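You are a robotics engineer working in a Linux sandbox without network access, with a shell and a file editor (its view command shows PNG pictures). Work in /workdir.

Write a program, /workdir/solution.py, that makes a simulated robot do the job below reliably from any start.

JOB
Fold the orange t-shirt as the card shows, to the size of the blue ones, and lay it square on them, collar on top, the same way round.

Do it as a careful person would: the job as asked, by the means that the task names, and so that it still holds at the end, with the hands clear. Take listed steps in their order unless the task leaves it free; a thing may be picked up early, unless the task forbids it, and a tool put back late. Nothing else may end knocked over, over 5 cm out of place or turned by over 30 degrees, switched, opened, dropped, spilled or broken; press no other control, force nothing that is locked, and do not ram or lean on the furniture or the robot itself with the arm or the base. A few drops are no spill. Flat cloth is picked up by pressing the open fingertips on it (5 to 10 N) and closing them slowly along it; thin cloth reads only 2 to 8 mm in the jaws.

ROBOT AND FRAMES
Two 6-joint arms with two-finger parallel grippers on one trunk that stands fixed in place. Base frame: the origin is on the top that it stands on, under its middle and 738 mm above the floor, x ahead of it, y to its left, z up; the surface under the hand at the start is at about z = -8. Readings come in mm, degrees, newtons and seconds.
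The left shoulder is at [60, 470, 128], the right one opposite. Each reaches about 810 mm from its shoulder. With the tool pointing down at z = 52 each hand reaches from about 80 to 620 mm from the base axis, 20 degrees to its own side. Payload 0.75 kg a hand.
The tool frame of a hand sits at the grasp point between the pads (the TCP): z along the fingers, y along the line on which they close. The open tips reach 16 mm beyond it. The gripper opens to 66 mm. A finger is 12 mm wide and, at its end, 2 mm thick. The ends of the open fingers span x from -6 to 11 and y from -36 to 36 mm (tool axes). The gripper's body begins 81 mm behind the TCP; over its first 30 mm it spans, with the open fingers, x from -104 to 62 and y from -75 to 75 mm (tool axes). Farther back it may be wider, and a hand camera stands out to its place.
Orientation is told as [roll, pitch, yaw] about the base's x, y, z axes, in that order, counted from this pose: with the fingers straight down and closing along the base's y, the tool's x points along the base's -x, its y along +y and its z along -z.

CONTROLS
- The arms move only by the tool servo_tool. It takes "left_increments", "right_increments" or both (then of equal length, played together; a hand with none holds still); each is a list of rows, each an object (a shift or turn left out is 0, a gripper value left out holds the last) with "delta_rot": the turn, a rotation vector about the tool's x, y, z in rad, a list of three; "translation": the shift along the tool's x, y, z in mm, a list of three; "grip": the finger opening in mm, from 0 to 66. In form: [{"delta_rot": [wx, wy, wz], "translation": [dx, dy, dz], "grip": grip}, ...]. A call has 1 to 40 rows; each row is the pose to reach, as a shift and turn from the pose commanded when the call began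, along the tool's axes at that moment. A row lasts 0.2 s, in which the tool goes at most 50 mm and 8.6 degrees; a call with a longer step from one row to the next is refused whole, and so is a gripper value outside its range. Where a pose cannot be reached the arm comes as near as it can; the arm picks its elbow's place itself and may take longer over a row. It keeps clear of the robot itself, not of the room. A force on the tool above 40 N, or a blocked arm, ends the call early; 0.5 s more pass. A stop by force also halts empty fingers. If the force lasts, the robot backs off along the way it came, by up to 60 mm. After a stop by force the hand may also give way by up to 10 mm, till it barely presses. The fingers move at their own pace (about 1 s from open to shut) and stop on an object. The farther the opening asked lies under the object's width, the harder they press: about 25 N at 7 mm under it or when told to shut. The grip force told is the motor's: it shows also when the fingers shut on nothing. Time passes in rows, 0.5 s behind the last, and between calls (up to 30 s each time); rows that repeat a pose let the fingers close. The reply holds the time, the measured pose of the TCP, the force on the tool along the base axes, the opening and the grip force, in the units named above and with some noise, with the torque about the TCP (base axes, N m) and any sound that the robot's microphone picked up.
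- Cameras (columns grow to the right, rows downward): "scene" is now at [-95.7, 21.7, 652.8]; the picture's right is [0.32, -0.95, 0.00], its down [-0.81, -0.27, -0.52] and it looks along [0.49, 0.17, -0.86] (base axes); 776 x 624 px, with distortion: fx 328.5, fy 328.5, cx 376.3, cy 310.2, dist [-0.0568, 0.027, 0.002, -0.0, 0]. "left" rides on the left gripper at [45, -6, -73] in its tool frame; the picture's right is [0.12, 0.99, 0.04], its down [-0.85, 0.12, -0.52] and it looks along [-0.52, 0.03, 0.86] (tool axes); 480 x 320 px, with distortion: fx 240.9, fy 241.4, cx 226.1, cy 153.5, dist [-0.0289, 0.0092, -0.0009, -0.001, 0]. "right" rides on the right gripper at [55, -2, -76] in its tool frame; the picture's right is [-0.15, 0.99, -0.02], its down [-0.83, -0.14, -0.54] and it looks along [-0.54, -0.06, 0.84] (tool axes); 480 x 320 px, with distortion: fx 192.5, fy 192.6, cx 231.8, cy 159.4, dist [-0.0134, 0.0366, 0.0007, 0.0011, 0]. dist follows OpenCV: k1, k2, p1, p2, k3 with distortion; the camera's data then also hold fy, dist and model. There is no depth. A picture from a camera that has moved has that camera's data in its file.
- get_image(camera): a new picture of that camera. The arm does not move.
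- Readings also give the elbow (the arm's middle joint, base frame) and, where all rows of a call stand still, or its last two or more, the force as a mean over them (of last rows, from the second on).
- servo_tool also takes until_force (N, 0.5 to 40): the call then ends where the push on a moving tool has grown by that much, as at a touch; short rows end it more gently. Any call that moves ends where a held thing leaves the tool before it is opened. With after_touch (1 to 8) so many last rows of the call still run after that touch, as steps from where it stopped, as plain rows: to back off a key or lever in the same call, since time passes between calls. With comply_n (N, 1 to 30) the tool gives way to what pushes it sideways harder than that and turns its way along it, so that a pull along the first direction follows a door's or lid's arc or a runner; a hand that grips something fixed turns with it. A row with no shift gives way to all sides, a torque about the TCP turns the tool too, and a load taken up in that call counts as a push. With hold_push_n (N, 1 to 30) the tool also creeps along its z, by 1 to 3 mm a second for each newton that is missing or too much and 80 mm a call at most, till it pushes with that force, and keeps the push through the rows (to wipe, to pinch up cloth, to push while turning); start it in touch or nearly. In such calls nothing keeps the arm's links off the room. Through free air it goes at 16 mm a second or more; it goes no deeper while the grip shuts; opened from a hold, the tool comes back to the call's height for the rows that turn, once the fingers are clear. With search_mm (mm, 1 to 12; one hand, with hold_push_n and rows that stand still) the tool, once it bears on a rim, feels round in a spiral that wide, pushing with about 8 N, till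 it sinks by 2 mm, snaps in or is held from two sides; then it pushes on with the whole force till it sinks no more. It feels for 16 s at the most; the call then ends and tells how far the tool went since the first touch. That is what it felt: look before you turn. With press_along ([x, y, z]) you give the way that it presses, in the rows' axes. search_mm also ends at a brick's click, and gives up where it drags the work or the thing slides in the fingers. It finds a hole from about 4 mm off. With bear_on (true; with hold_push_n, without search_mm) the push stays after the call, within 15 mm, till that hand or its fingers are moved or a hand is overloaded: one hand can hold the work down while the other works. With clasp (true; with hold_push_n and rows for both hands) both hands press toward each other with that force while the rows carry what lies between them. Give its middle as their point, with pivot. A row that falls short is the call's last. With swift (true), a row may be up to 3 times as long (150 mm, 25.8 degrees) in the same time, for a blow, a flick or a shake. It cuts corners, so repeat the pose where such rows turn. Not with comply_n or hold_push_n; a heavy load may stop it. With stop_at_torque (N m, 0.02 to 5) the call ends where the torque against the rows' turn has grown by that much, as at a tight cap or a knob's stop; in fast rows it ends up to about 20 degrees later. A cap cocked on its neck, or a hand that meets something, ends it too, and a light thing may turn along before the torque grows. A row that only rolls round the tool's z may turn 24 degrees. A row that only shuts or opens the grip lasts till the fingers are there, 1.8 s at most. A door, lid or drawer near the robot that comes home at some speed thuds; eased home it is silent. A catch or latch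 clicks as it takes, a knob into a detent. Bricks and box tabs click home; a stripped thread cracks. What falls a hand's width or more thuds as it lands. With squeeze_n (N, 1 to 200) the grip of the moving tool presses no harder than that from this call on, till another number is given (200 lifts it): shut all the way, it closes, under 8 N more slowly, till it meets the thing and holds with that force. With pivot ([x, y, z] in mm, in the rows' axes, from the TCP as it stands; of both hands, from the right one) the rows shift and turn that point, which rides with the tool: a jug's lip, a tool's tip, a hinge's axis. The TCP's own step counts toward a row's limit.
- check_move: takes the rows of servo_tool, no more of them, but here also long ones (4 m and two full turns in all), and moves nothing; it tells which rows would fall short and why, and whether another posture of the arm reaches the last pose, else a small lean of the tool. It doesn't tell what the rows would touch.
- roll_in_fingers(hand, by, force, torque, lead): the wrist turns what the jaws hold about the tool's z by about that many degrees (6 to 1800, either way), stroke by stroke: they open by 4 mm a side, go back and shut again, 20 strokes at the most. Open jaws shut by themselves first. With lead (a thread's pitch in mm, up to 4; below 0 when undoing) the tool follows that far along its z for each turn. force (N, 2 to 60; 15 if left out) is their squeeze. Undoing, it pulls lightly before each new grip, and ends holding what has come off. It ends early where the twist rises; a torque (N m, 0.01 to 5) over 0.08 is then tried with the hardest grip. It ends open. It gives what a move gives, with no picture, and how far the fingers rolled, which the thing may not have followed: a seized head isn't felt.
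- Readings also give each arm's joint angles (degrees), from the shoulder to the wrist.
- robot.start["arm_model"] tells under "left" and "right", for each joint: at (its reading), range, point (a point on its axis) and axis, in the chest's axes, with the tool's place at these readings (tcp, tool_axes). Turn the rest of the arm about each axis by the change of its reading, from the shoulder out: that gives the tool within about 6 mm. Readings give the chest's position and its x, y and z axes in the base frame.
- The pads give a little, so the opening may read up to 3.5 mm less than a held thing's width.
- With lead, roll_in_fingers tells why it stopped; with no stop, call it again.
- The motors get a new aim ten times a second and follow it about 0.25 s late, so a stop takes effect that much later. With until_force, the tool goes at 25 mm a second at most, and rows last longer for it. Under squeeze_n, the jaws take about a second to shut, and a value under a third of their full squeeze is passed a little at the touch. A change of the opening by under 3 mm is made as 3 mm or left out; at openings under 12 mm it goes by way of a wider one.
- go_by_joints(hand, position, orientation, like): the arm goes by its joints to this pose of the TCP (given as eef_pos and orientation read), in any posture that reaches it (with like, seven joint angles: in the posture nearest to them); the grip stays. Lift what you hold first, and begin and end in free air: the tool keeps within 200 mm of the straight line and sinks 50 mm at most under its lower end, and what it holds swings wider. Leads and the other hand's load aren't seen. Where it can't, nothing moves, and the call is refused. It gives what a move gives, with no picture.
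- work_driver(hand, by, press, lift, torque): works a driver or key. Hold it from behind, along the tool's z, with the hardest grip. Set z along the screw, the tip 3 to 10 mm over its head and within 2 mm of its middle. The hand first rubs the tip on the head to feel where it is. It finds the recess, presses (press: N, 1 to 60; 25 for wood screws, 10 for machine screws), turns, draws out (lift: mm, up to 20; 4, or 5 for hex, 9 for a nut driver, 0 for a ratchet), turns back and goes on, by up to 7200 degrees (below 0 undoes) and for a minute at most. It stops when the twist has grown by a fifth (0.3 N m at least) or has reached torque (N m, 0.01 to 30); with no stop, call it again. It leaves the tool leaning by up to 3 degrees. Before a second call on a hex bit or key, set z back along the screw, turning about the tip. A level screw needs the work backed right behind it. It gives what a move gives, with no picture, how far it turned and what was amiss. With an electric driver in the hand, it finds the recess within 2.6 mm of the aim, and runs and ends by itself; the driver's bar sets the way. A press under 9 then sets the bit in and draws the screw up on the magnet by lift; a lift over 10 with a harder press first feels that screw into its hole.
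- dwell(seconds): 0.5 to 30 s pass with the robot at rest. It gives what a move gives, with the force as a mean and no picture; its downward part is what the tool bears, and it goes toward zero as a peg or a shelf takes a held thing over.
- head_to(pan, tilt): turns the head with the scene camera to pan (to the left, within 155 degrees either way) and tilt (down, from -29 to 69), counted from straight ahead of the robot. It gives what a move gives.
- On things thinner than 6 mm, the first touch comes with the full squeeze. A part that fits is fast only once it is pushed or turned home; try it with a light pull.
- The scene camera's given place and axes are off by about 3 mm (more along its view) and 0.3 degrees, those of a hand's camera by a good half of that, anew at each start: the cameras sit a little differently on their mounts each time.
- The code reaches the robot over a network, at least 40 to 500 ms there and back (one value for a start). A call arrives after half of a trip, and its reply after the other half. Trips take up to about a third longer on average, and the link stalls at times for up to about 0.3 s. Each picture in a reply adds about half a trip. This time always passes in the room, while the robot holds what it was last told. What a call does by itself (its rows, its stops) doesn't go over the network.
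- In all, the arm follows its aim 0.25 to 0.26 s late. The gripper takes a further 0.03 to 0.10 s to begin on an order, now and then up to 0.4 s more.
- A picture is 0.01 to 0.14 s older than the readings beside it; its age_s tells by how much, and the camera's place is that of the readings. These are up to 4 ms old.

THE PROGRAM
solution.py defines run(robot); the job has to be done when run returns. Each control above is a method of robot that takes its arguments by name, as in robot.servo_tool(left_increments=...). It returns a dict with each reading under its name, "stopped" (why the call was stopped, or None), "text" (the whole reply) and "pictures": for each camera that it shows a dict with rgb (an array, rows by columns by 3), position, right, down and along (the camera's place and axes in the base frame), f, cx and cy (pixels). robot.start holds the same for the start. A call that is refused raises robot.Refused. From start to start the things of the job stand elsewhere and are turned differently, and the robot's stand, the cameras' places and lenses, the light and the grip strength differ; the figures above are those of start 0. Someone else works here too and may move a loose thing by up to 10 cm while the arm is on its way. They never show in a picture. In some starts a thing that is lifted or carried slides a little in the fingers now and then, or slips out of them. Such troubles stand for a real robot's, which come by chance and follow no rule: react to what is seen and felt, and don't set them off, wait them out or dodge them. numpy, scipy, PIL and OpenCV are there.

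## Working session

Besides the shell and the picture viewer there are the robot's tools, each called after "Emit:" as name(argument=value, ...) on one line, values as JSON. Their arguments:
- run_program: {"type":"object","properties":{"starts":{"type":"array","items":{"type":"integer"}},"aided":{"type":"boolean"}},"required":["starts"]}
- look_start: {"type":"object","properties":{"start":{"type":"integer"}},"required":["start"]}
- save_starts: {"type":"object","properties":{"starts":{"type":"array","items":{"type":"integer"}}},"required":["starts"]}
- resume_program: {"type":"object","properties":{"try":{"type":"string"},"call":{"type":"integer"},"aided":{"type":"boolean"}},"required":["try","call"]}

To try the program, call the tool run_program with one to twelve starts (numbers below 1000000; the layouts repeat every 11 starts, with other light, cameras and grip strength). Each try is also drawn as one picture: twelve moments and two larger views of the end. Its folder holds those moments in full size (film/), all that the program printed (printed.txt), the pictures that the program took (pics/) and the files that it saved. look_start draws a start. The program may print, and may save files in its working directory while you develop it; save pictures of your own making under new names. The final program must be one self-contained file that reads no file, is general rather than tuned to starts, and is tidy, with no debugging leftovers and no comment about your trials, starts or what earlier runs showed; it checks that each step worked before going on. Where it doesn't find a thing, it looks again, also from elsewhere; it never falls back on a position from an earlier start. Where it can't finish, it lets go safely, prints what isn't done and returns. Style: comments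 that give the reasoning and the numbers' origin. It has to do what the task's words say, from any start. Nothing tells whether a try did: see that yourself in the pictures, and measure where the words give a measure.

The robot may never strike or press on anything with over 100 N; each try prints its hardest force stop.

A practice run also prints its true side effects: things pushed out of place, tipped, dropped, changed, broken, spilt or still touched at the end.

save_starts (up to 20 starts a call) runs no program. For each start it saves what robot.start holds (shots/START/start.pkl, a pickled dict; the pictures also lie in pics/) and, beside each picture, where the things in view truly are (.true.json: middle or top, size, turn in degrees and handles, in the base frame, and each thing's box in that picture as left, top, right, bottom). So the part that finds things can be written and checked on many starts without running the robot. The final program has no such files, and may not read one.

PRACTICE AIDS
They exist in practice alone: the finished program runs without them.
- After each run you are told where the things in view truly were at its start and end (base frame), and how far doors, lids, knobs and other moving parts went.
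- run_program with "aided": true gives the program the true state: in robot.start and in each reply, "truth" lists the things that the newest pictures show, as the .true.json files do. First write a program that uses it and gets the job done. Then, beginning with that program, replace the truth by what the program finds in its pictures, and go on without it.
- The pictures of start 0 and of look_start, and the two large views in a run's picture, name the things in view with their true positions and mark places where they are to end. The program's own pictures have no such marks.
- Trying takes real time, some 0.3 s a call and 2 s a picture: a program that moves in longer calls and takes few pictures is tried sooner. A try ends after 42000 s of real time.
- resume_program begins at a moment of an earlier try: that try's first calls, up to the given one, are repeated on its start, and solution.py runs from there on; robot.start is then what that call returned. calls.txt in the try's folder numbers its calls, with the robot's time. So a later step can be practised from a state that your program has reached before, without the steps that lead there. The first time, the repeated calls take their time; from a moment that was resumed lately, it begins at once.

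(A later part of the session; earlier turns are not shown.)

View /workdir/pics/a.png

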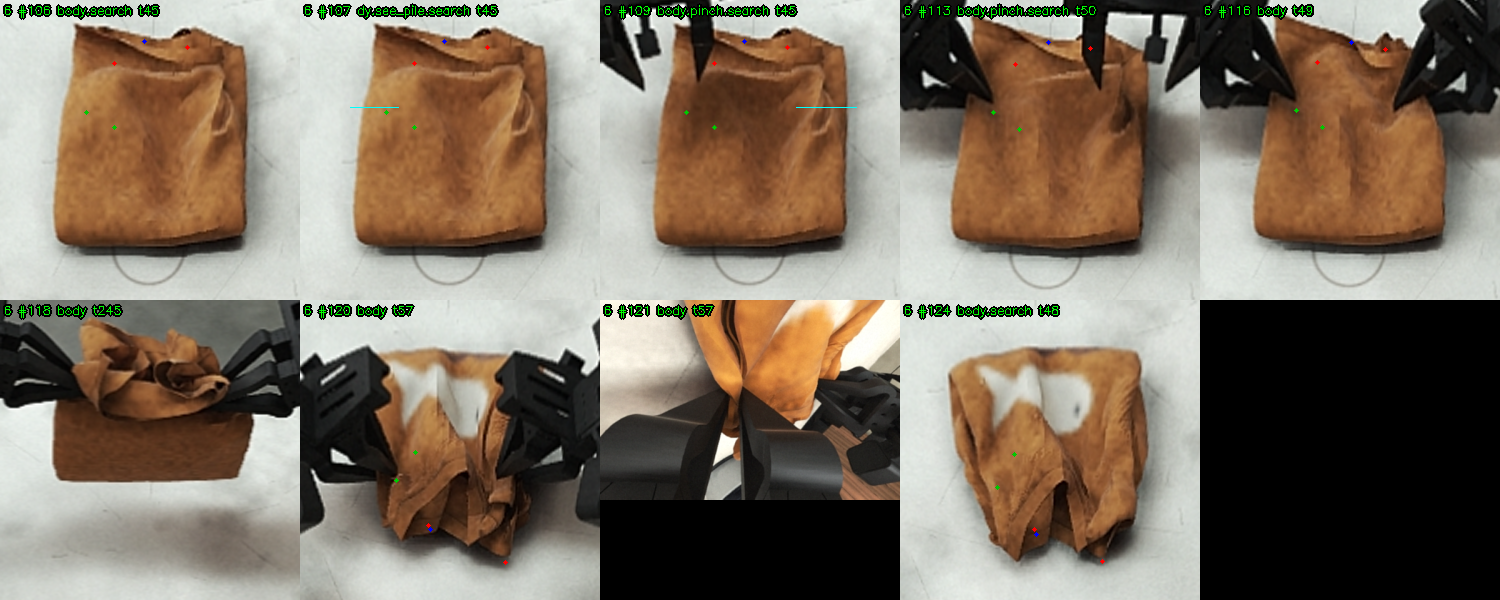

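```bash
cd /workdir; wc -l src/*.py; cat src/10_geometry.py src/20_arms.py
```

```text
   66 src/10_geometry.py
  233 src/20_arms.py
  258 src/30_vision.py
  259 src/40_handling.py
  124 src/45_pushing.py
  184 src/50_spreading.py
   89 src/60_folding.py
   96 src/70_stacking.py
 1309 total
import itertools
from collections import namedtuple
from contextlib import suppress

import cv2
import numpy as np
from scipy import ndimage
from scipy.spatial import cKDTree
from scipy.spatial.transform import Rotation

# ---------------------------------------------------------------------------
# Geometry.  Lengths are in mm and angles in degrees, in the base frame.
# ---------------------------------------------------------------------------


def unit(v):
    v = np.asarray(v, float)
    return v / max(np.linalg.norm(v), 1e-9)


def dist(a, b):
    return np.linalg.norm(np.asarray(a, float) - b, axis=-1)


def heading(v):
    return np.degrees(np.arctan2(v[1], v[0]))


def toward(angle):
    return np.array([np.cos(np.radians(angle)), np.sin(np.radians(angle))])


def left_of(v):
    return np.array([-v[1], v[0]], float)


def wrap(angle, period=360):
    return (angle + period / 2) % period - period / 2


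def at(xy, z):
    return np.array([xy[0], xy[1], z], float)


class Frame:
    """Level axes of a shirt: u runs along its middle toward the collar, v to the left of that."""

    def __init__(self, origin, along):
        self.origin, self.along = np.asarray(origin, float), unit(along)
        self.across = left_of(self.along)

    def place(self, u, v):
        return self.origin + u * self.along + v * self.across

    def local(self, points):
        return (points - self.origin) @ self.along, (points - self.origin) @ self.across


class Trouble(Exception):
    """A step did not work; the caller lets go, looks again and goes on from what it sees."""


class Slip(Trouble):
    """The robot stopped because cloth left the fingers."""


# ---------------------------------------------------------------------------
# The arms.  A hand's aim is [x, y, z, yaw, lean x, lean y, opening]: the point
# between the fingertips, the turn about the vertical, and the way and angle in
# which the fingers point off the vertical.
# ---------------------------------------------------------------------------

HANDS = ("left", "right")
SIDE = {"left": 1, "right": -1}
OTHER = {"left": "right", "right": "left"}
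SHOULDER = {hand: np.array([60.0, 470.0 * SIDE[hand], 128.0]) for hand in HANDS}
UPPER_ARM, FOREARM, WRIST = 305.9, 300.0, 200.0    # distances of the joint points in arm_model
TIP = 16.0                                         # the fingertips reach this far beyond the TCP
DOWN = np.diag([-1.0, 1.0, -1.0])                  # the tool's axes at orientation [0, 0, 0]
MARGIN = 20.0                                      # the robot itself keeps about 15 mm between its parts
MAST_RADIUS = 30.0                                 # the trunk, as the scene camera shows it
# Balls (x, y, z in tool axes from the TCP, radius) that cover fingers, rail, cameras and wrist.
HAND_BALLS = np.array([[0, -25, -10, 14], [0, 25, -10, 14], [0, -35, -55, 20], [0, 35, -55, 20],
                       [0, -52, -105, 30], [0, 0, -105, 32], [0, 52, -105, 30], [50, 0, -78, 20],
                       [-45, 0, -115, 30], [-78, 0, -110, 32], [0, 0, -150, 40], [0, 0, -200, 40]], float)


def tool_turn(aim):
    return Rotation.from_rotvec([aim[5], -aim[4], 0.0], degrees=True) * Rotation.from_euler("z", aim[3], degrees=True)


def aim_of(tip, turn, yaw, opening):
    """The aim with this turn of the tool; of its equal yaws, the one nearest to the given one."""
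    fingers = turn.apply([0.0, 0.0, -1.0])
    lean = unit(fingers[:2]) * np.degrees(np.arccos(np.clip(-fingers[2], -1, 1)))
    upright = Rotation.from_rotvec([-lean[1], lean[0], 0.0], degrees=True) * turn
    return np.array([*tip, yaw + wrap(heading(upright.apply([1.0, 0.0, 0.0])) - yaw), *lean, opening])


def pitched(aim, lean):
    """The aim turned as a whole about a level line through the fingertips."""
    return aim_of(aim[:3], Rotation.from_rotvec([lean[1], -lean[0], 0.0], degrees=True) * tool_turn(aim), aim[3], aim[6])


def tool_axes(aim):
    return tool_turn(aim).as_matrix() @ DOWN


def tool_pose(aim):
    axes = tool_axes(aim)
    return aim[:3] - TIP * axes[:, 2], axes


def outward(hand, point):
    """The level direction in which the arm points when its hand is at this point."""
    return unit(np.asarray(point, float)[:2] - SHOULDER[hand][:2])


def elbow(hand, aim):
    """Where the elbow is for this aim, or None if a joint would come within about 5 degrees of its end."""
    axes = tool_axes(aim)
    wrist = aim[:3] - (WRIST + TIP) * axes[:, 2] - SHOULDER[hand]
    out, span = np.hypot(wrist[0], wrist[1]), np.linalg.norm(wrist)
    # A nearly straight elbow shows its friction as a force of 25 N, so it is kept for when leaning does not suffice.
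    if not (out > 70 and 130 < span < min(560 + 1.3 * np.hypot(aim[4], aim[5]), UPPER_ARM + FOREARM - 11)):
        return None
    slope = np.arctan2(out, wrist[2]) - np.arccos((UPPER_ARM**2 + span**2 - FOREARM**2) / (2 * UPPER_ARM * span))
    joint = UPPER_ARM * at(np.sin(slope) * wrist[:2] / out, np.cos(slope))
    forearm = (wrist - joint) / FOREARM
    hinge = unit(np.cross(forearm, axes[:, 2]))
    bend, roll = np.degrees(np.arccos(np.clip([forearm @ axes[:, 2], hinge[:2] @ left_of(wrist[:2] / out)], -1, 1)))
    twist = heading([hinge @ axes[:, 1], np.cross(axes[:, 1], hinge) @ axes[:, 2]])
    twist += 360 * round((aim[3] - heading(wrist) - twist) / 360)    # the yaw counts whole turns too
    # A nearly straight wrist is avoided too: the forearm would have to spin there.
    if np.degrees(slope) < 78 and 14 < bend < 121 and roll < 80 and abs(twist) < 168:
        return SHOULDER[hand] + joint
    return None


def within_reach(hand, aim):
    """The aim with the least extra lean that the arm needs to get there, or None."""
    out = outward(hand, aim)
    for extra in sorted(range(-60, 100, 2), key=abs):
        leant = aim.copy()
        leant[4:6] += extra * out
        if elbow(hand, leant) is not None:
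            return leant
    return None


def balls(hand, aim):
    """Balls in the base frame that cover this hand and its forearm."""
    tcp, axes = tool_pose(aim)
    centres = tcp + HAND_BALLS[:, :3] @ axes.T
    forearm = np.linspace(centres[-1], elbow(hand, aim), 7)[1:]
    return np.vstack([np.column_stack([centres, HAND_BALLS[:, 3]]), np.column_stack([forearm, np.full(6, 35.0)])])


def gap(a, b):
    return (dist(a[:, None, :3], b[None, :, :3]) - a[:, None, 3] - b[None, :, 3]).min()


def mast_gap(a):
    return (np.hypot(a[:, 0], a[:, 1]) - a[:, 3]).min() - MAST_RADIUS


def give(hand, point):
    """mm by which the soft arm yields to 1 N from below; it grows with the square of the lever."""
    return dist(point[:2], SHOULDER[hand][:2]) ** 2 / 3.5e5


class Arms:
    """Moves both hands through absolute aims and keeps track of the commanded poses."""

    def __init__(self, robot):
        self.robot = robot
        self.reply = robot.start
        self.aim = {hand: self.measured(hand) for hand in HANDS}
        self.unsure = set(HANDS)    # hands whose commanded pose is known only as well as it is measured

    def opening(self, hand):
        return self.reply[hand + "_opening"]

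    def measured(self, hand):
        turn = Rotation.from_euler("xyz", self.reply[hand + "_orientation"], degrees=True)
        tip = np.array(self.reply[hand + "_eef_pos"]) + turn.apply([0.0, 0.0, -TIP])
        return aim_of(tip, turn, heading(outward(hand, tip)), np.clip(self.opening(hand), 0, 66))

    def jump(self, hand, aim):
        """Goes to an aim by the joints, which also makes the commanded pose exactly known."""
        tcp, axes = tool_pose(aim)
        angles = Rotation.from_matrix(axes @ DOWN).as_euler("xyz", degrees=True)
        self.reply = self.robot.go_by_joints(hand=hand, position=tcp.tolist(), orientation=angles.tolist())
        self.aim[hand][:6] = (self.measured(hand) if self.reply["stopped"] else aim)[:6]
        if not self.reply["stopped"]:
            self.unsure.discard(hand)

    def go(self, *legs, **options):
        """Plays legs one after the other.  A leg maps hands to aims and may give "step"
        (mm a row at most) and "rows" (so many at least); an empty leg waits for one row."""
        hands = [hand for hand in HANDS if any(hand in leg for leg in legs)]
        rows = [{hand: self.aim[hand] for hand in hands}]
        for leg in legs:
            rows += self._rows(rows[-1], leg, 3 if options.get("swift") else 1)
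        g = min(gap(*(balls(hand, within_reach(hand, row.get(hand, self.aim[hand]))) for hand in HANDS)) for row in rows[::2])  #DEV
        m = min(mast_gap(balls(hand, row[hand])) for row in rows[1:] for hand in row) if len(rows) > 1 and hands else 99  #DEV
        if g < 10 or m < 8: log('GAP', g, m)  #DEV
        for first in range(1, len(rows), 40):
            self._play(rows[first:first + 40], options)

    def can_follow(self, hand, aims):
        """Whether one hand can go on through these aims without a joint reaching its end or meeting the trunk."""
        rows = [{hand: self.aim[hand]}]
        try:
            for aim in aims:
                rows += self._rows(rows[-1], {hand: aim, "step": 25}, 1)
        except Trouble:
            return False
        return min(mast_gap(balls(hand, row[hand])) for row in rows[1:]) > MARGIN

    @staticmethod
    def _rows(start, leg, haste):
        def reach(hand, aim):
            leant = within_reach(hand, np.array(aim, float))
            if leant is None:
                raise Trouble(f"the {hand} hand cannot reach {np.round(aim[:3])}")
            return leant

        def stride(a, b):
            # A row may shift by 50 mm and turn by 8.6 degrees.
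            (p, r), (q, s) = tool_pose(a), tool_pose(b)
            turn = np.degrees(Rotation.from_matrix(r.T @ s).magnitude())
            return max(dist(p, q) / leg.get("step", 48 * haste), turn / (8.3 * haste))

        end = {hand: reach(hand, leg.get(hand, aim)) for hand, aim in start.items()}
        count = max(leg.get("rows", 1), *(int(np.ceil(stride(start[hand], end[hand]))) for hand in start))
        for count in (count + more for more in (0, 1, 2, 4, 7, 12, 20)):
            rows = [{hand: reach(hand, aim + (end[hand] - aim) * k / count) for hand, aim in start.items()}
                    for k in range(1, count + 1)]
            if all(stride(a[hand], b[hand]) <= 1 for a, b in zip([start] + rows, rows) for hand in start):
                return rows
        raise Trouble("there is no smooth way for the hands")

    def _play(self, rows, options):
        increments = {}
        for hand in rows[0]:
            origin, axes = tool_pose(self.aim[hand])
            increments[hand + "_increments"] = [
                {"translation": (axes.T @ (tool_pose(row[hand])[0] - origin)).tolist(),
                 "delta_rot": Rotation.from_matrix(axes.T @ tool_axes(row[hand])).as_rotvec().tolist(),
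                 "grip": float(np.clip(row[hand][6], 0, 66))} for row in rows]
        self.reply = self.robot.servo_tool(**increments, **options)
        for hand, aim in rows[-1].items():
            self.aim[hand] = aim.copy()
        if self.reply["stopped"] or "out of reach" in self.reply["text"]:
            # After a stop the robot takes the measured pose as the commanded one.
            for hand in rows[0]:
                self.aim[hand][:6] = self.measured(hand)[:6]
                self.unsure.add(hand)
            why = self.reply["stopped"] or "an arm fell short of its aim"
            raise Slip(why) if "left the tool" in why else Trouble(why)


def changed(aim, to=None, by=(0, 0, 0), z=None, yaw=None, lean=None, grip=None):
    """A copy of an aim with some of its parts replaced."""
    aim = np.array(aim, float)
    if to is not None:
        aim[:len(to)] = to
    for where, value in ((2, z), (3, yaw), (slice(4, 6), lean), (6, grip)):
        if value is not None:
            aim[where] = value
    aim[:3] += by
    return aim


def postures(hand, point, closing, slack):
    """Ways to stand both fingertips level at a point, closing along a direction give or take
    slack degrees, as (cost, aim, balls), the best first.  Only a lean about the closing line
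    keeps the tips level; beyond 32 degrees the hand's camera or motor comes too near the table."""
    arm, found = heading(outward(hand, point)), []
    for off, flip in itertools.product(np.arange(-slack, slack + 1, 15), (90, -90)):
        yaw = arm + wrap(heading(closing) + off + flip - arm)
        for lean in range(-32, 33, 8):
            aim = np.array([*point, yaw, *(lean * toward(yaw)), 0.0])
            if abs(yaw - arm) < 125 and all(elbow(hand, changed(aim, by=[0, 0, dz])) is not None for dz in (-10, 15)):
                body = balls(hand, aim)
                if mast_gap(body) > MARGIN:
                    found.append((abs(off) + 0.6 * abs(lean) + 0.1 * abs(yaw - arm), aim, body))
    return sorted(found, key=lambda way: way[0])


def best_postures(ways):
    """Of each hand's postures, the aims of the cheapest pair in which the hands clear each other, or None."""
    for left, right in sorted(itertools.product(*ways), key=lambda pair: pair[0][0] + pair[1][0])[:4000]:
        if gap(left[2], right[2]) > MARGIN:
            return {"left": left[1], "right": right[1]}
    return None
```

```bash
cd /workdir; cat src/30_vision.py
```

```text
# ---------------------------------------------------------------------------
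# Seeing.  Pictures are redrawn as maps of a level plane, 1 mm a pixel, with x
# upward and y to the left.
# ---------------------------------------------------------------------------

MAP_X, MAP_Y = 660, 620        # the far and the left border of a map
MAP_SHAPE = (720, 1240)
PILE_HEIGHT = 40.0             # two folded shirts
# Half the outline of the open shirt as the scene camera shows it, as (u, v) from the middle of the hem:
# corner of the hem, armpit, the sleeve's two corners, shoulder, point and middle of the collar.
HALF_PATTERN = np.array([(0, 153), (250, 150), (247, 192), (335, 235), (392, 135), (428, 51), (419, 0)], float)


def project(picture, points):
    """The pixels at which a camera sees points of the base frame."""
    rays = np.asarray(points, float) - picture["position"]
    depth = np.maximum(rays @ picture["along"], 1.0)
    x, y = rays @ picture["right"] / depth, rays @ picture["down"] / depth
    k1, k2, p1, p2, k3 = picture["dist"]
    r2 = x * x + y * y
    radial = 1 + r2 * (k1 + r2 * (k2 + r2 * k3))
    return np.stack([picture["cx"] + picture["f"] * (x * radial + 2 * p1 * x * y + p2 * (r2 + 2 * x * x)),
                     picture["cy"] + picture["fy"] * (y * radial + 2 * p2 * x * y + p1 * (r2 + 2 * y * y))], -1)


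def plane_view(picture, corner, shape, z):
    """What a picture shows of the plane at height z, from its far left corner on; black outside the picture."""
    rows, columns = np.indices(shape)
    pixels = project(picture, np.stack([corner[0] - rows, corner[1] - columns, np.full(shape, z)], -1))
    pixels = pixels.astype(np.float32)
    rgb = cv2.remap(picture["rgb"].astype(np.float32), pixels[..., 0], pixels[..., 1], cv2.INTER_LINEAR)
    return cv2.GaussianBlur(rgb, (0, 0), 1)


def table_colour(rgb, share):
    """The colour of the brightest share of a view: the white table's, in this camera and light."""
    sample = rgb[::5, ::5].reshape(-1, 3).astype(np.float32)
    light = sample.sum(1)
    return np.maximum(np.median(sample[light >= np.quantile(light, 1 - share)], 0), 1)


def level_map(picture, z):
    """The scene camera's map of the plane at height z, with the colours scaled so that the table is (1, 1, 1)."""
    rgb = plane_view(picture, (MAP_X, MAP_Y), MAP_SHAPE, z)
    return rgb / table_colour(rgb[MAP_X - 520:MAP_X - 60, MAP_Y - 360:MAP_Y + 360], 0.4)


def places(mask):
    """Base-frame x and y of a mask's pixels."""
    return np.column_stack([MAP_X - rows, MAP_Y - columns]).astype(float)


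def value_at(image, points):
    points = np.asarray(points, float)
    rows = np.clip(np.round(MAP_X - points[..., 0]).astype(int), 0, MAP_SHAPE[0] - 1)
    columns = np.clip(np.round(MAP_Y - points[..., 1]).astype(int), 0, MAP_SHAPE[1] - 1)
    return image[rows, columns]


def disc(radius):
    return cv2.getStructuringElement(cv2.MORPH_ELLIPSE, (2 * radius + 1, 2 * radius + 1))


def largest(mask):
    """The largest patch of a mask, with its holes filled."""
    mask = cv2.morphologyEx(mask.astype(np.uint8), cv2.MORPH_OPEN, disc(2))
    count, labels, stats, _ = cv2.connectedComponentsWithStats(mask)
    if count < 2:
        return np.zeros(mask.shape, bool)
    return ndimage.binary_fill_holes(labels == 1 + stats[1:, cv2.CC_STAT_AREA].argmax())


def outline(mask):
    """Points 10 mm apart round a patch, and the heading of the outward normal at each."""
    contour = max(cv2.findContours(mask.astype(np.uint8), cv2.RETR_EXTERNAL, cv2.CHAIN_APPROX_NONE)[0], key=len)
    points = ndimage.gaussian_filter1d([MAP_X, MAP_Y] - contour[:, 0, ::-1].astype(float), 4, axis=0, mode="wrap")
    steps = np.roll(points, -1, 0) - points
    run = np.cumsum(np.linalg.norm(steps, axis=1))
    picks = np.searchsorted(run, np.arange(0, run[-1], 10))
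    return points[picks], heading(steps[picks].T) - 90


def is_orange(colours):
    # The cloth's blue is about a quarter of its red; the table's, also in the cloth's warm shadow, over 3/4.
    red, green, blue = np.moveaxis(colours, -1, 0)
    return (blue < 0.58 * red) & (green < 0.84 * red) & (red > 0.13)


def is_blue(colours):
    red, green, blue = np.moveaxis(colours, -1, 0)
    return (red < 0.75 * blue) & (green < 0.92 * blue) & (blue > 0.24)


class Shirt:
    """What one picture shows of the orange shirt, taken to lie at height z."""

    def __init__(self, picture, z):
        self.picture, self.z = picture, z
        self.colours = level_map(picture, z)
        self.orange = is_orange(self.colours)
        self.mask = largest(self.orange)
        self.points = places(self.mask)
        self.area = len(self.points)
        self.distance = cv2.distanceTransform((~self.mask).astype(np.uint8), cv2.DIST_L2, 5)

    def pointing(self, tip):
        """The direction in which the cloth ends at this point of its border."""
        return unit(tip - self.points[dist(self.points, tip) < 45].mean(0))

    def farthest(self, direction, near=None, radius=50):
        """The cloth's outermost point in a direction, if wanted among those that are near a place."""
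        away = np.zeros(self.area) if near is None else dist(self.points, near)
        points = self.points[away < away.min() + radius]
        reach = points @ unit(direction)
        return points[reach > reach.max() - 2].mean(0)

    def white_print(self):
        """The points of the white print on the front, about 5000 mm2 in all, that are in view."""
        return places(largest(self.mask & ~self.orange & (self.colours.min(2) > 0.6)))


def hand_camera_shift(picture, shirt, point, z):
    """By how much a hand's own camera sees the cloth round a point shifted against the scene camera's map;
    None if the two disagree.  The hand's camera shares the errors of its arm's readings, so they drop out."""
    half, search = 45, 24
    view = plane_view(picture, point + half, (2 * half + 1,) * 2, z) / table_colour(picture["rgb"], 0.1)
    cloth = is_orange(view)
    table = ~cloth & (view.mean(2) > 0.4)    # the black fingers count as neither
    weights = (cloth.astype(np.float32) - table) * np.exp(-((np.indices(cloth.shape) - half) ** 2).sum(0) / 1200)
    steps = np.moveaxis(half + search - np.indices((2 * (half + search) + 1,) * 2), 0, -1)
    mapped = 2 * value_at(shirt.orange, point + steps).astype(np.float32) - 1
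    agreement = cv2.matchTemplate(mapped, weights.astype(np.float32), cv2.TM_CCORR) / max(abs(weights).sum(), 1)
    shifts = np.moveaxis(np.indices(agreement.shape) - search, 0, -1)
    # Along a straight edge all shifts fit alike; the smallest is taken.
    best = np.unravel_index(np.argmax(agreement - (shifts**2).sum(2) / 6000), agreement.shape)
    return shifts[best].astype(float) if agreement[best] > 0.7 else None


def border(stations, values, low, high):
    """The greatest value in each 4 mm wide strip of stations between low and high."""
    count = max(1, int((high - low) // 4))
    inside = (stations >= low) & (stations < low + 4 * count - 1e-6)
    tops = np.full(count, values.min())
    np.maximum.at(tops, ((stations[inside] - low) // 4).astype(int), values[inside])
    return tops


class Oblong(Frame):
    """The rectangle that a folded shirt's edges follow; the origin is the middle of the edge opposite the collar."""

    def __init__(self, points, along, by_sides=True):
        super().__init__(points.mean(0), along)
        for _ in range(3):
            u, v = self.local(points)
            left, right = (border(u, side * v, 0.65 * u.min(), 0.65 * u.max()) for side in (1, -1))
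            bottom, top = (np.median(border(v, side * u, 0.7 * v.min(), 0.7 * v.max())) for side in (-1, 1))
            slope = np.polyfit(4 * np.arange(len(left)), (left - right) / 2, 1)[0] if by_sides else 0
            self.width, self.length = np.median(left + right), top + bottom
            super().__init__(self.place((top - bottom) / 2, np.median(left - right) / 2),
                             self.along + slope * self.across)
        self.points, self.middle = points, self.origin
        self.origin = self.place(-self.length / 2, 0)


def squared(mask, angle):
    """The oblong of a nearly square patch, turned as all four of its edges are, within 45 degrees of an angle."""
    mean = np.angle(np.exp(4j * np.radians(outline(mask)[1] - angle)).sum(), deg=True) / 4
    return Oblong(places(mask), toward(angle + mean), by_sides=False)


def find_pile(picture, table):
    """The top blue shirt, or None.  Its rounded edges are widest about 26 mm above the table."""
    colours = level_map(picture, table + 26)
    mask = largest(is_blue(colours))
    points = places(mask)
    if len(points) < 25000:    # it covers about 37000 mm2
        return None
    box = cv2.boxPoints(cv2.minAreaRect(points.astype(np.float32)))
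    along = unit(max(box[1] - box[0], box[2] - box[1], key=np.linalg.norm))
    # The collar is the only narrow dark band on it.
    shade = cv2.morphologyEx(cv2.GaussianBlur(colours.sum(2), (0, 0), 2), cv2.MORPH_BLACKHAT, disc(14))
    shade[ndimage.distance_transform_edt(mask) < 14] = 0
    collar = places(shade >= np.sort(shade[mask])[-1000]).mean(0)
    return Oblong(points, along * np.sign((collar - points.mean(0)) @ along))


def find_stack(picture, table, angle):
    """The pile with the orange shirt on it, which hides the collar that tells the way round."""
    mask = largest(is_blue(level_map(picture, table + 20)) | is_orange(level_map(picture, table + PILE_HEIGHT + 14)))
    return squared(mask, angle) if mask.sum() > 25000 else None


class Spread(Frame):
    """The shirt lying open, hem toward the robot; the origin is the middle of the hem."""

    def __init__(self, shirt):
        body = Oblong(shirt.points[shirt.points[:, 0] < shirt.points[:, 0].min() + 240], [1, 0])
        u, v = body.local(shirt.points)
        # The collar's two points stand out from the line of the shoulders.  So may a pleat, hence the pull to the middle.
        top = np.maximum(border(v, u, -120, 120), 0.7 * u.max())
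        peaks = np.minimum(np.subtract(*(ndimage.gaussian_filter1d(top, blur, mode="nearest") for blur in (1, 4))), 2.5)
        offsets = np.arange(-34, 35, 4)
        neck = offsets[np.argmax(peaks[8:26] + peaks[34:52] - (offsets / 14) ** 2)]
        self.width, self.length = body.width, np.median(top[22:38])
        super().__init__(body.origin, body.place(self.length, neck) - body.origin)
        v = self.local(shirt.points)[1]
        self.sleeve = min(v.max(), -v.min())    # how far the shorter sleeve reaches from the middle
        marks = [(8, 0), (8, 75), (10, 143), (80, 150), (160, 150), (240, 150), (320, 150), (380, 135), (405, 85)]
        self.missing = value_at(shirt.distance, [self.place(u, side * v) for u, v in marks for side in (1, -1)]).max()


def pattern_scores():
    """How well an outline point with its normal speaks for a pose of the pattern, over a 4 mm, 5 degree grid.
    Cloth that lies folded or rumpled may fall short of the pattern, but it cannot reach beyond it."""
    inside = np.zeros((260, 260), np.uint8)
    corners = np.vstack([HALF_PATTERN, HALF_PATTERN[-2::-1] * [1, -1]]) - [216, 0]
    cv2.fillPoly(inside, [np.round(corners[:, ::-1] / 4 + 130).astype(np.int32)], 1)
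    beyond = 4 * (ndimage.distance_transform_edt(1 - inside) - np.maximum(ndimage.distance_transform_edt(inside) - 1, 0))
    normals = heading(np.gradient(ndimage.gaussian_filter(beyond, 1.5)))
    aligned = np.exp(-(wrap(normals[..., None] - 5 * np.arange(72)) / 22) ** 2)
    near = np.exp(-(beyond / np.where(beyond < 0, 16, 9)) ** 2)
    penalty = np.clip((beyond - 6) / 12, 0, 4)
    penalty[138:176, 64:197] *= 0.2    # the sleeves may lie drawn out further
    return (near[..., None] * aligned - penalty[..., None]).astype(np.float32)


# Two corners of the cloth, the left one first as seen from outside their edge, and how far they miss the pattern's.
Corners = namedtuple("Corners", "left right miss")


class Pattern(Frame):
    """The pose of the open shirt's outline that best fits the cloth, also where a part of it is folded over."""
    scores = pattern_scores()

    def __init__(self, shirt):
        (points, normals), middle = outline(shirt.mask), shirt.points.mean(0)
        shifts = np.array(list(itertools.product(range(-24, 25, 2), repeat=2)))
        fits = []
        for angle in range(0, 360, 5):
            cells = np.round(np.column_stack(Frame(middle, toward(angle)).local(points)) / 4).astype(int)
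            cells = np.clip(cells + 130 + shifts[:, None], 0, 259)
            sums = self.scores[cells[..., 0], cells[..., 1], np.round((normals - angle) / 5).astype(int) % 72].sum(1)
            fits.append((sums.max(), angle, shifts[sums.argmax()]))
        self.score, angle, shift = max(fits)
        super().__init__(Frame(middle, toward(angle)).place(*(-4 * shift - [216, 0])), toward(angle))
        self.hem = self.corners(shirt, HALF_PATTERN[0], (-1, 1), 40)
        self.shoulders = self.corners(shirt, HALF_PATTERN[4], (1, 0.45), 18)
        white = shirt.white_print()    # it shows elsewhere than on the chest where a flap of a face-down shirt is turned up
        self.face_up = len(white) > 300 and dist(white.mean(0), self.place(270, 0)) < 70

    def corners(self, shirt, point, out, radius):
        """The cloth's outermost points near a point of the pattern and near its mirror image."""
        aims = {side: self.place(point[0], side * point[1]) for side in (-out[0], out[0])}
        found = [shirt.farthest(out[0] * self.along + side * out[1] * self.across, aim, radius) for side, aim in aims.items()]
        return Corners(*found, value_at(shirt.distance, list(aims.values())).max())
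```

```bash
cd /workdir; cat src/40_handling.py src/45_pushing.py
```

```text
# ---------------------------------------------------------------------------
# Handling cloth: the moves that all steps of the job are made of.
# ---------------------------------------------------------------------------

TRAVEL_Z = 115.0    # fingertips at this height pass over the heap and the pile
HEAD_TILT = 54      # so the scene camera shows the whole table

# Where the fingertips meet on the cloth and how they get there.  In a scoop the inner finger pins
# the cloth down at that point, and the outer one comes along the table in the direction of closing.
Grip = namedtuple("Grip", "point closing opening scoop")


def corner_grip(shirt, tip, depth=14, opening=44):
    """The fingers straddle a corner and pleat up all its layers.  The less cloth
    stands out beyond the grip, the less can stay folded over when it is laid down."""
    out = shirt.pointing(tip)
    return Grip(tip - depth * out, left_of(out), opening, False)


def edge_grip(edge, inward, depth):
    """The fingers take an edge by its two faces, which leaves no pleat in it."""
    return Grip(edge + depth * inward, inward, min(depth + 16, 66), True)


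def parked(hand):
    """An aim beside the work, out of the scene camera's way."""
    return np.array([300.0, 440.0 * SIDE[hand], 230.0, 0.0, 0.0, 0.0, 50.0])


def clear_of_mast(hand, aim):
    """The aim, leant so far that the hand's body stays off the trunk."""
    for extra in range(0, 45, 2):
        leant = within_reach(hand, changed(aim, lean=aim[4:6] - extra * unit(aim[:2])))
        if leant is not None and mast_gap(balls(hand, leant)) > MARGIN:
            return leant
    raise Trouble(f"the {hand} hand cannot get to {np.round(aim[:3])}")


def apart(aims):
    """The aims, with two hands leant away from each other as far as their bodies need."""
    if len(aims) == 1:
        return aims
    for extra in range(0, 60, 4):
        leant = {hand: clear_of_mast(hand, changed(aim, lean=aim[4:6] + extra * unit(aims[OTHER[hand]][:2] - aim[:2])))
                 for hand, aim in aims.items()}
        if gap(*(balls(hand, aim) for hand, aim in leant.items())) > MARGIN:
            return leant
    raise Trouble("the hands would be in each other's way")


def facing(hand, point, z, inward, opening, lean=26):
    """The aim of one of two hands that work close together: the fingers close across the line between
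    the hands and point inward along it, which keeps the hands' bodies apart."""
    yaw = wrap(heading(inward) + 90 * SIDE[hand]) - 90 * SIDE[hand]
    return np.array([*point, z, yaw, *(lean * inward), opening])


class Handling:
    def __init__(self, robot):
        self.robot = robot
        self.arms = Arms(robot)
        self.table = 0.0    # height of the table
        self.floor = {hand: 0.0 for hand in HANDS}    # the same, as each arm reads it
        self.pile = None    # the blue shirts, as last seen

    def picture(self, camera="scene"):
        return self.robot.get_image(camera=camera)["pictures"][camera]

    def search(self, find, name):
        """What a function finds in a new picture; if it finds nothing, the head looks again from other angles."""
        found = find(self.picture())
        for pan in (35, -35, 0):
            if found is None:
                self.robot.head_to(pan=pan, tilt=HEAD_TILT)
                found = find(self.picture())
                self.robot.head_to(pan=0, tilt=HEAD_TILT)
        if found is None:
            raise Trouble(f"{name} is not in view")
        return found

    def look(self, height=4):
        """The shirt as it lies now, its border taken to be this far above the table."""
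        def find(picture):
            shirt = Shirt(picture, self.table + height)
            return shirt if shirt.area > 8000 else None    # even as a heap it covers over 15000 mm2

        return self.search(find, "the orange shirt")

    def travel(self, aims):
        """Takes empty hands up and through free air; by the joints where a straight way would twist an arm too far."""
        arms = self.arms
        rise = {hand: changed(arms.aim[hand], z=TRAVEL_Z) for hand in aims if arms.aim[hand][2] < TRAVEL_Z - 30}
        smooth = {hand: aim for hand, aim in aims.items() if arms.can_follow(hand, [rise.get(hand, arms.aim[hand]), aim])}
        if rise or smooth:
            arms.go(rise, smooth)
        for hand, aim in aims.items():
            if hand in arms.unsure or hand not in smooth:
                arms.jump(hand, clear_of_mast(hand, aim))

    def park(self, hands=HANDS):
        self.travel({hand: parked(hand) for hand in hands})

    def recover(self):
        """Sets down what the hands hold and parks them."""
        arms = self.arms
        try:
            high = [hand for hand in HANDS if arms.aim[hand][6] == 0 and arms.opening(hand) >= 1 and arms.aim[hand][2] > 100]
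            if high:
                self.park([hand for hand in HANDS if hand not in high])
                arms.go(apart({hand: self.carried(hand, at(arms.aim[hand], 80)) for hand in high}))
            self.let_go(HANDS)
        except (Trouble, self.robot.Refused):
            # Backing off along the fingers needs no knowledge of the pose.
            rows = [{"translation": [0, 0, -back], "grip": 40} for back in (2, 4, 30, 60)]
            self.robot.servo_tool(left_increments=rows, right_increments=rows)
            for hand in HANDS:
                arms.aim[hand][6] = 40
                arms.jump(hand, parked(hand))

    def attempt(self, step, *arguments, tries=3):
        """Does a step that begins with a new look; if it goes wrong, lets go and does it again."""
        for tries_left in reversed(range(tries)):
            try:
                return step(*arguments)
            except (Trouble, self.robot.Refused) as trouble:
                log('TROUBLE', step.__name__, trouble)  #DEV
                self.recover()
                if not tries_left:
                    raise Trouble(str(trouble)) from trouble

    def hover(self, aims, above=32):
        """Brings the hands over their aims.  Returns the aims, shifted against what the soft joints miss."""
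        arms = self.arms
        arms.go(apart({hand: clear_of_mast(hand, changed(aim, z=max(TRAVEL_Z, aim[2] + 70))) for hand, aim in aims.items()}),
                {hand: changed(aim, by=[0, 0, above]) for hand, aim in aims.items()})
        misses = {hand: aim[:2] - arms.measured(hand)[:2] for hand, aim in aims.items()}
        if max(np.linalg.norm(miss) for miss in misses.values()) > 25:
            arms.unsure.update(aims)
            raise Trouble("a hand did not get to its place")
        return {hand: changed(aim, by=at(0.7 * misses[hand], 0)) for hand, aim in aims.items()}

    def correction(self, hand, shirt, point):
        """From a point of the scene camera's map to where a hovering hand's own camera sees it."""
        shift = hand_camera_shift(self.picture(hand), shirt, point, shirt.z - self.table + self.floor[hand])
        self.robot.note(shift, point)  #DEV
        if shift is None:
            raise Trouble("the shirt is not where it was seen")
        return shift

    def stances(self, grips, slack):
        """The best aims for these grips, or None; a hand without a grip stays where it is."""
        if any(grip.point[0] < 80 or dist(self.pile.points, grip.point).min() < 35 for grip in grips.values()):
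            return None
        return best_postures([postures(hand, at(grips[hand].point, self.floor[hand]), grips[hand].closing, slack)
                              if hand in grips else [(0, None, balls(hand, within_reach(hand, self.arms.aim[hand])))]
                              for hand in HANDS])

    def pinch(self, shirt, grips, slack=45, lift=30, aims=None):
        """Pinches up cloth from the table with one hand or both.  Returns the hand cameras' corrections."""
        for g in grips.values(): self.robot.mark(g.point - g.closing * g.opening * (1 if g.scoop else .5), g.point + g.closing * g.opening * (0 if g.scoop else .5))  #DEV
        aims = aims or self.stances(grips, slack)
        if aims is None:
            raise Trouble("the cloth is out of reach there")
        sweeps, starts = {}, {}
        for hand, grip in grips.items():
            line = left_of(toward(aims[hand][3]))
            inward = grip.scoop * line * np.sign(line @ grip.closing)
            # Tilted by 5 degrees, the outer finger is on the table when the inner one is on the cloth.
            sweeps[hand] = inward * grip.opening / 2
            starts[hand] = changed(aims[hand], by=at(-sweeps[hand], 0), lean=aims[hand][4:6] + 5 * inward, grip=grip.opening)
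        starts = self.hover(starts, shirt.z - self.table + 30)
        if shirt.z - self.table < 10:
            shifts = {hand: self.correction(hand, shirt, grip.point - sweeps[hand]) for hand, grip in grips.items()}
        else:
            # A thick edge looks different from each camera, so here only the scene camera checks that nothing has moved.
            shifts = {hand: np.zeros(2) for hand in grips}
            if value_at(shirt.distance, self.look(shirt.z - self.table).points).max() > 12:
                raise Trouble("the shirt is not where it was seen")

        def closing(share, height):
            """The aims with the fingers so far shut; at height 0 they press with 5 N."""
            legs = {}
            for hand, aim in starts.items():
                lower_tip = (1 - share) * aim[6] / 2 * max(abs(tool_axes(aim)[2, 1]) - np.sin(np.radians(5)), 0)
                shift = at(shifts[hand] + share * sweeps[hand], height + lower_tip - 5 * give(hand, aim))
                legs[hand] = clear_of_mast(hand, changed(aim, by=shift, grip=(1 - share) * aim[6]))
            return legs

        rise = [closing(1, 0), closing(1, 1.5), closing(1, 3), {**closing(1, lift), "rows": 2}]
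        try:
            # At their full squeeze the closing fingers jolt the arm into a stop on force.
            self.arms.go({**closing(0, 1.5), "rows": 3}, closing(0.2, 0), closing(0.5, -1), closing(0.8, -1), *rise, squeeze_n=20)
        except Slip:    # also told when a pleat collapses between the fingers
            self.arms.go(*rise)
        self.check_hold(grips)
        return shifts

    def check_hold(self, hands):
        for hand in hands:
            if self.arms.opening(hand) < 1.0:    # cloth reads 2 mm or more, empty jaws 0
                raise Trouble(f"the {hand} hand holds nothing")

    def let_go(self, hands, away=None, opening=30):
        """Opens, draws the fingers off the cloth and parks."""
        aims = {hand: self.arms.aim[hand] for hand in hands}
        away = away or {hand: np.zeros(2) for hand in hands}
        self.arms.go(*[{hand: changed(aim, by=at(share * away[hand], rise), grip=opening) for hand, aim in aims.items()}
                       for share, rise in ((0, 1.5), (0.2, 3), (0.6, 6), (1, 30), (1, 78))])
        self.park(hands)

    def carried(self, hand, point, turn=0.0, lean=0.0):
        """The aim that takes a holding hand to a point, as upright as it can be, turned as far as its wrist allows."""
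        arm = heading(outward(hand, point))
        yaw = arm + np.clip(self.arms.aim[hand][3] + turn - arm, -160, 160)
        return clear_of_mast(hand, changed(self.arms.aim[hand], to=point, yaw=yaw, lean=lean))

    def tilted(self, hand, point, lean, turn=0.0, ground=0.0):
        """Like carried, with as much of a lean as keeps the hand's body above the ground."""
        for share in np.linspace(1, 0, 11):
            aim = self.carried(hand, point, turn, share * lean)
            body = balls(hand, aim)[4:]
            if (body[:, 2] - body[:, 3]).min() > self.floor[hand] + ground + 18:
                break
        return aim

    def span(self):
        """From the right hand's aim to the left one's."""
        return self.arms.aim["left"][:2] - self.arms.aim["right"][:2]

    def pair(self, middle, z, width, angle=90.0):
        """Aims for both hands, the left one lying from the right one in the direction angle."""
        turn = wrap(angle - heading(self.span()))
        return apart({hand: self.carried(hand, at(middle + SIDE[hand] * width / 2 * toward(angle), self.floor[hand] + z),
                                         turn) for hand in HANDS})

    def lift_pair(self, middle, z, angle=90.0):
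        """Lifts what both hands hold, then swings them round each other at a constant distance."""
        start = (self.arms.aim["left"][:3] + self.arms.aim["right"][:3]) / 2
        width, first = dist(self.arms.aim["left"][:3], self.arms.aim["right"][:3]), heading(self.span())
        self.arms.go(*[self.pair(start[:2] + share * (middle - start[:2]), start[2] + rise * (z - start[2]),
                                 width, first + share * wrap(angle - first))
                       for share, rise in ((0.15, 0.4), (0.55, 0.8), (1, 1))])
        self.check_hold(HANDS)

    def stretch(self, limit):
        """Draws the hands apart till the cloth holds the soft arms back.  Returns their distance then."""
        arms, lags = self.arms, []
        while True:
            width = np.linalg.norm(self.span())
            reached = dist(arms.measured("left")[:2], arms.measured("right")[:2])
            lags.append(width - reached)
            # Friction alone leaves the hands up to about 14 mm short.
            if lags[-1] > max(min(lags), 12) + 9 or width >= limit - 1:
                log('stretch', width, reached)  #DEV
                return reached
            step = at(unit(self.span()) * min(20, (limit - width) / 2), 0)
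            arms.go({hand: changed(arms.aim[hand], by=SIDE[hand] * step) for hand in HANDS})


# ---------------------------------------------------------------------------
# Sliding the pile.  Only the middle of the table is within reach of both hands,
# and both the folding and the laying need it.  So the pile is slid aside, then
# to the middle, and at last, with the shirt on it, back to where it stood.
# ---------------------------------------------------------------------------

MM_PER_DEGREE = 2.5    # a corner of the pile is 140 mm from its middle

# A push on the side whose inward normal has the heading face, at a point of the pile, which shifts and turns
# the pile so much; all in the pile's axes, from its middle.
Push = namedtuple("Push", "face contact shift turn")


def possible_pushes(pile):
    """Pushes in which the pile follows two fingertips without slipping.  A thing that slides on a table turns
    by d / r^2 per mm, where the force passes its middle by d, and r = 75 mm is the mean radius of its underside."""
    pushes = []
    for face, slant, lever in itertools.product((0, 90, 180, 270), range(-28, 29, 7), range(-36, 37, 6)):
        depth, half = np.roll([pile.length, pile.width], face // 90) / 2
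        aside = -(lever + depth * toward(slant)[1]) / toward(slant)[0]
        for length in range(20, 360, 15):
            turn = np.degrees(lever * length / 75**2)
            if abs(aside) < half - 48 and abs(turn) < 55:    # both fingers stay off the corners
                pushes.append(Push(face, aside * toward(face + 90) - depth * toward(face),
                                   length * toward(face + slant + turn / 2), turn))
    return pushes


def pushed(pile, push, share):
    """The pile's axes, from its middle, after a share of a push."""
    start = Frame(pile.middle, pile.along)
    return Frame(start.place(*(share * push.shift)), toward(heading(pile.along) + share * push.turn))


def still_to_go(frame, goal):
    return np.array([*frame.local(goal.origin), MM_PER_DEGREE * wrap(heading(goal.along) - heading(frame.along))])


def trespass(points, shirt):
    """By how much points come too near the trunk's foot, the arms' base plates, the table's far edge or the shirt."""
    x, y = points.T
    return max((60 - np.hypot(x, y)).max(), np.minimum(185 - x, abs(y) - 350).max(), x.max() - 530, 0,
               20 - value_at(shirt.distance, points).min() if shirt else 0)


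class Pushing(Handling):
    home = None        # where the pile has to end, from its middle
    stacked = False    # whether the orange shirt lies on it
    turned = None      # by how much a push has turned it since it was last seen; None if there was no push

    def see_pile(self):
        """Finds the pile anew.  If someone has moved it from its place before the robot did, that is its place now."""
        before = self.pile
        if self.stacked:
            angle = heading(before.along) + (self.turned or 0)
            self.pile = self.search(lambda picture: find_stack(picture, self.table, angle), "the pile")
        else:
            self.pile = self.search(lambda picture: find_pile(picture, self.table), "the pile")
        if before is None or (self.turned is None and dist(before.middle, self.home.origin) < 1):
            self.home = Frame(self.pile.middle, self.pile.along)
        self.turned = None
        log('pile', self.pile.middle, heading(self.pile.along), self.pile.width, self.pile.length)  #DEV

    def push_aims(self, push, hand, lean):
        """A hand's aims for a push, from 25 mm short of the pile on; None if its arm cannot follow them."""
        aims, yaw = [], heading(self.pile.along) + push.face
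        arm = heading(outward(hand, pushed(self.pile, push, 0.5).place(*push.contact)))
        yaw = arm + wrap(yaw + push.turn / 2 - arm, 180) - push.turn / 2
        # The soft pile and the soft arm together yield by 10 mm.  The tips push the lowest shirt at half its height.
        for share, ahead in ((0, -25), (0, 5), (0.25, 10), (0.5, 10), (0.75, 10), (1, 10), (1, -15)):
            frame = pushed(self.pile, push, share)
            normal = toward(heading(frame.along) + push.face)
            aims.append(np.array([*(frame.place(*push.contact) + ahead * normal), self.floor[hand] + 13,
                                  yaw + share * push.turn, *(lean * normal), 66.0]))
            if elbow(hand, aims[-1]) is None:
                return None
        return aims if all(mast_gap(balls(hand, aim)) > MARGIN for aim in aims) else None

    def plan_push(self, goal, shirt):
        """The push that gets the pile nearest to a goal, or to where one more push would get it there."""
        pile, pushes = self.pile, possible_pushes(self.pile)
        effects = np.array([[*push.shift, MM_PER_DEGREE * push.turn] for push in pushes])
        rests = np.array([still_to_go(pushed(pile, push, 1), goal) for push in pushes])
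        costs = (cKDTree(np.vstack([effects, np.zeros(3)])).query(rests)[0] + 0.6 * np.linalg.norm(rests, axis=1)
                 + 0.03 * np.linalg.norm(effects, axis=1))
        rim = [(u * pile.length / 2, v * pile.width / 2) for u, v in itertools.product((-1, 0, 1), repeat=2)]

        def nearness(frame, points):
            return trespass(np.array([frame.place(*point) for point in points]), shirt)

        allowed = 5 + max(nearness(frame, rim) for frame in (Frame(pile.middle, pile.along), goal))
        for push in (pushes[index] for index in np.argsort(costs)[:1500]):
            fingers = [push.contact - 25 * toward(push.face) + side * 35 * toward(push.face + 90) for side in (1, -1)]
            if all(nearness(pushed(pile, push, share), rim + fingers) <= allowed for share in (0, 0.35, 0.7, 1)):
                # The fingers lean forward, so that they touch only the lowest shirt.
                for lean, hand in itertools.product((20, 12, 30), HANDS):
                    aims = self.push_aims(push, hand, lean)
                    if aims:
                        return push, hand, aims
        raise Trouble("no hand can push the pile that way")

    def push_pile(self, goal):
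        push, hand, aims = self.plan_push(goal, None if self.stacked else self.look())
        log('push', hand, push.face, push.contact, '->', pushed(self.pile, push, 1).origin, heading(pushed(self.pile, push, 1).along))  #DEV
        self.travel({hand: changed(aims[0], z=TRAVEL_Z)})
        # The hand may hide a part of the pile, but no blue may show beside where it was.
        u, v = pushed(self.pile, push, 0).local(places(largest(is_blue(level_map(self.picture(), self.table + 26)))))
        if np.count_nonzero((abs(u) > self.pile.length / 2 + 22) | (abs(v) > self.pile.width / 2 + 22)) > 600:
            raise Trouble("the pile is not where it was seen")
        self.turned = push.turn
        self.arms.go(*[{hand: aim, "step": 35} for aim in aims])
        self.park([hand])

    def slide_pile(self, goal, arrived):
        """Pushes the pile toward a goal until a function of what is still to go says that it has arrived."""
        for _ in range(9):
            self.see_pile()
            if arrived(np.linalg.norm(still_to_go(Frame(self.pile.middle, self.pile.along), goal))):
                return
            with suppress(Trouble):
                self.attempt(self.push_pile, goal, tries=1)
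        raise Trouble("the pile does not get to where it is pushed")
```

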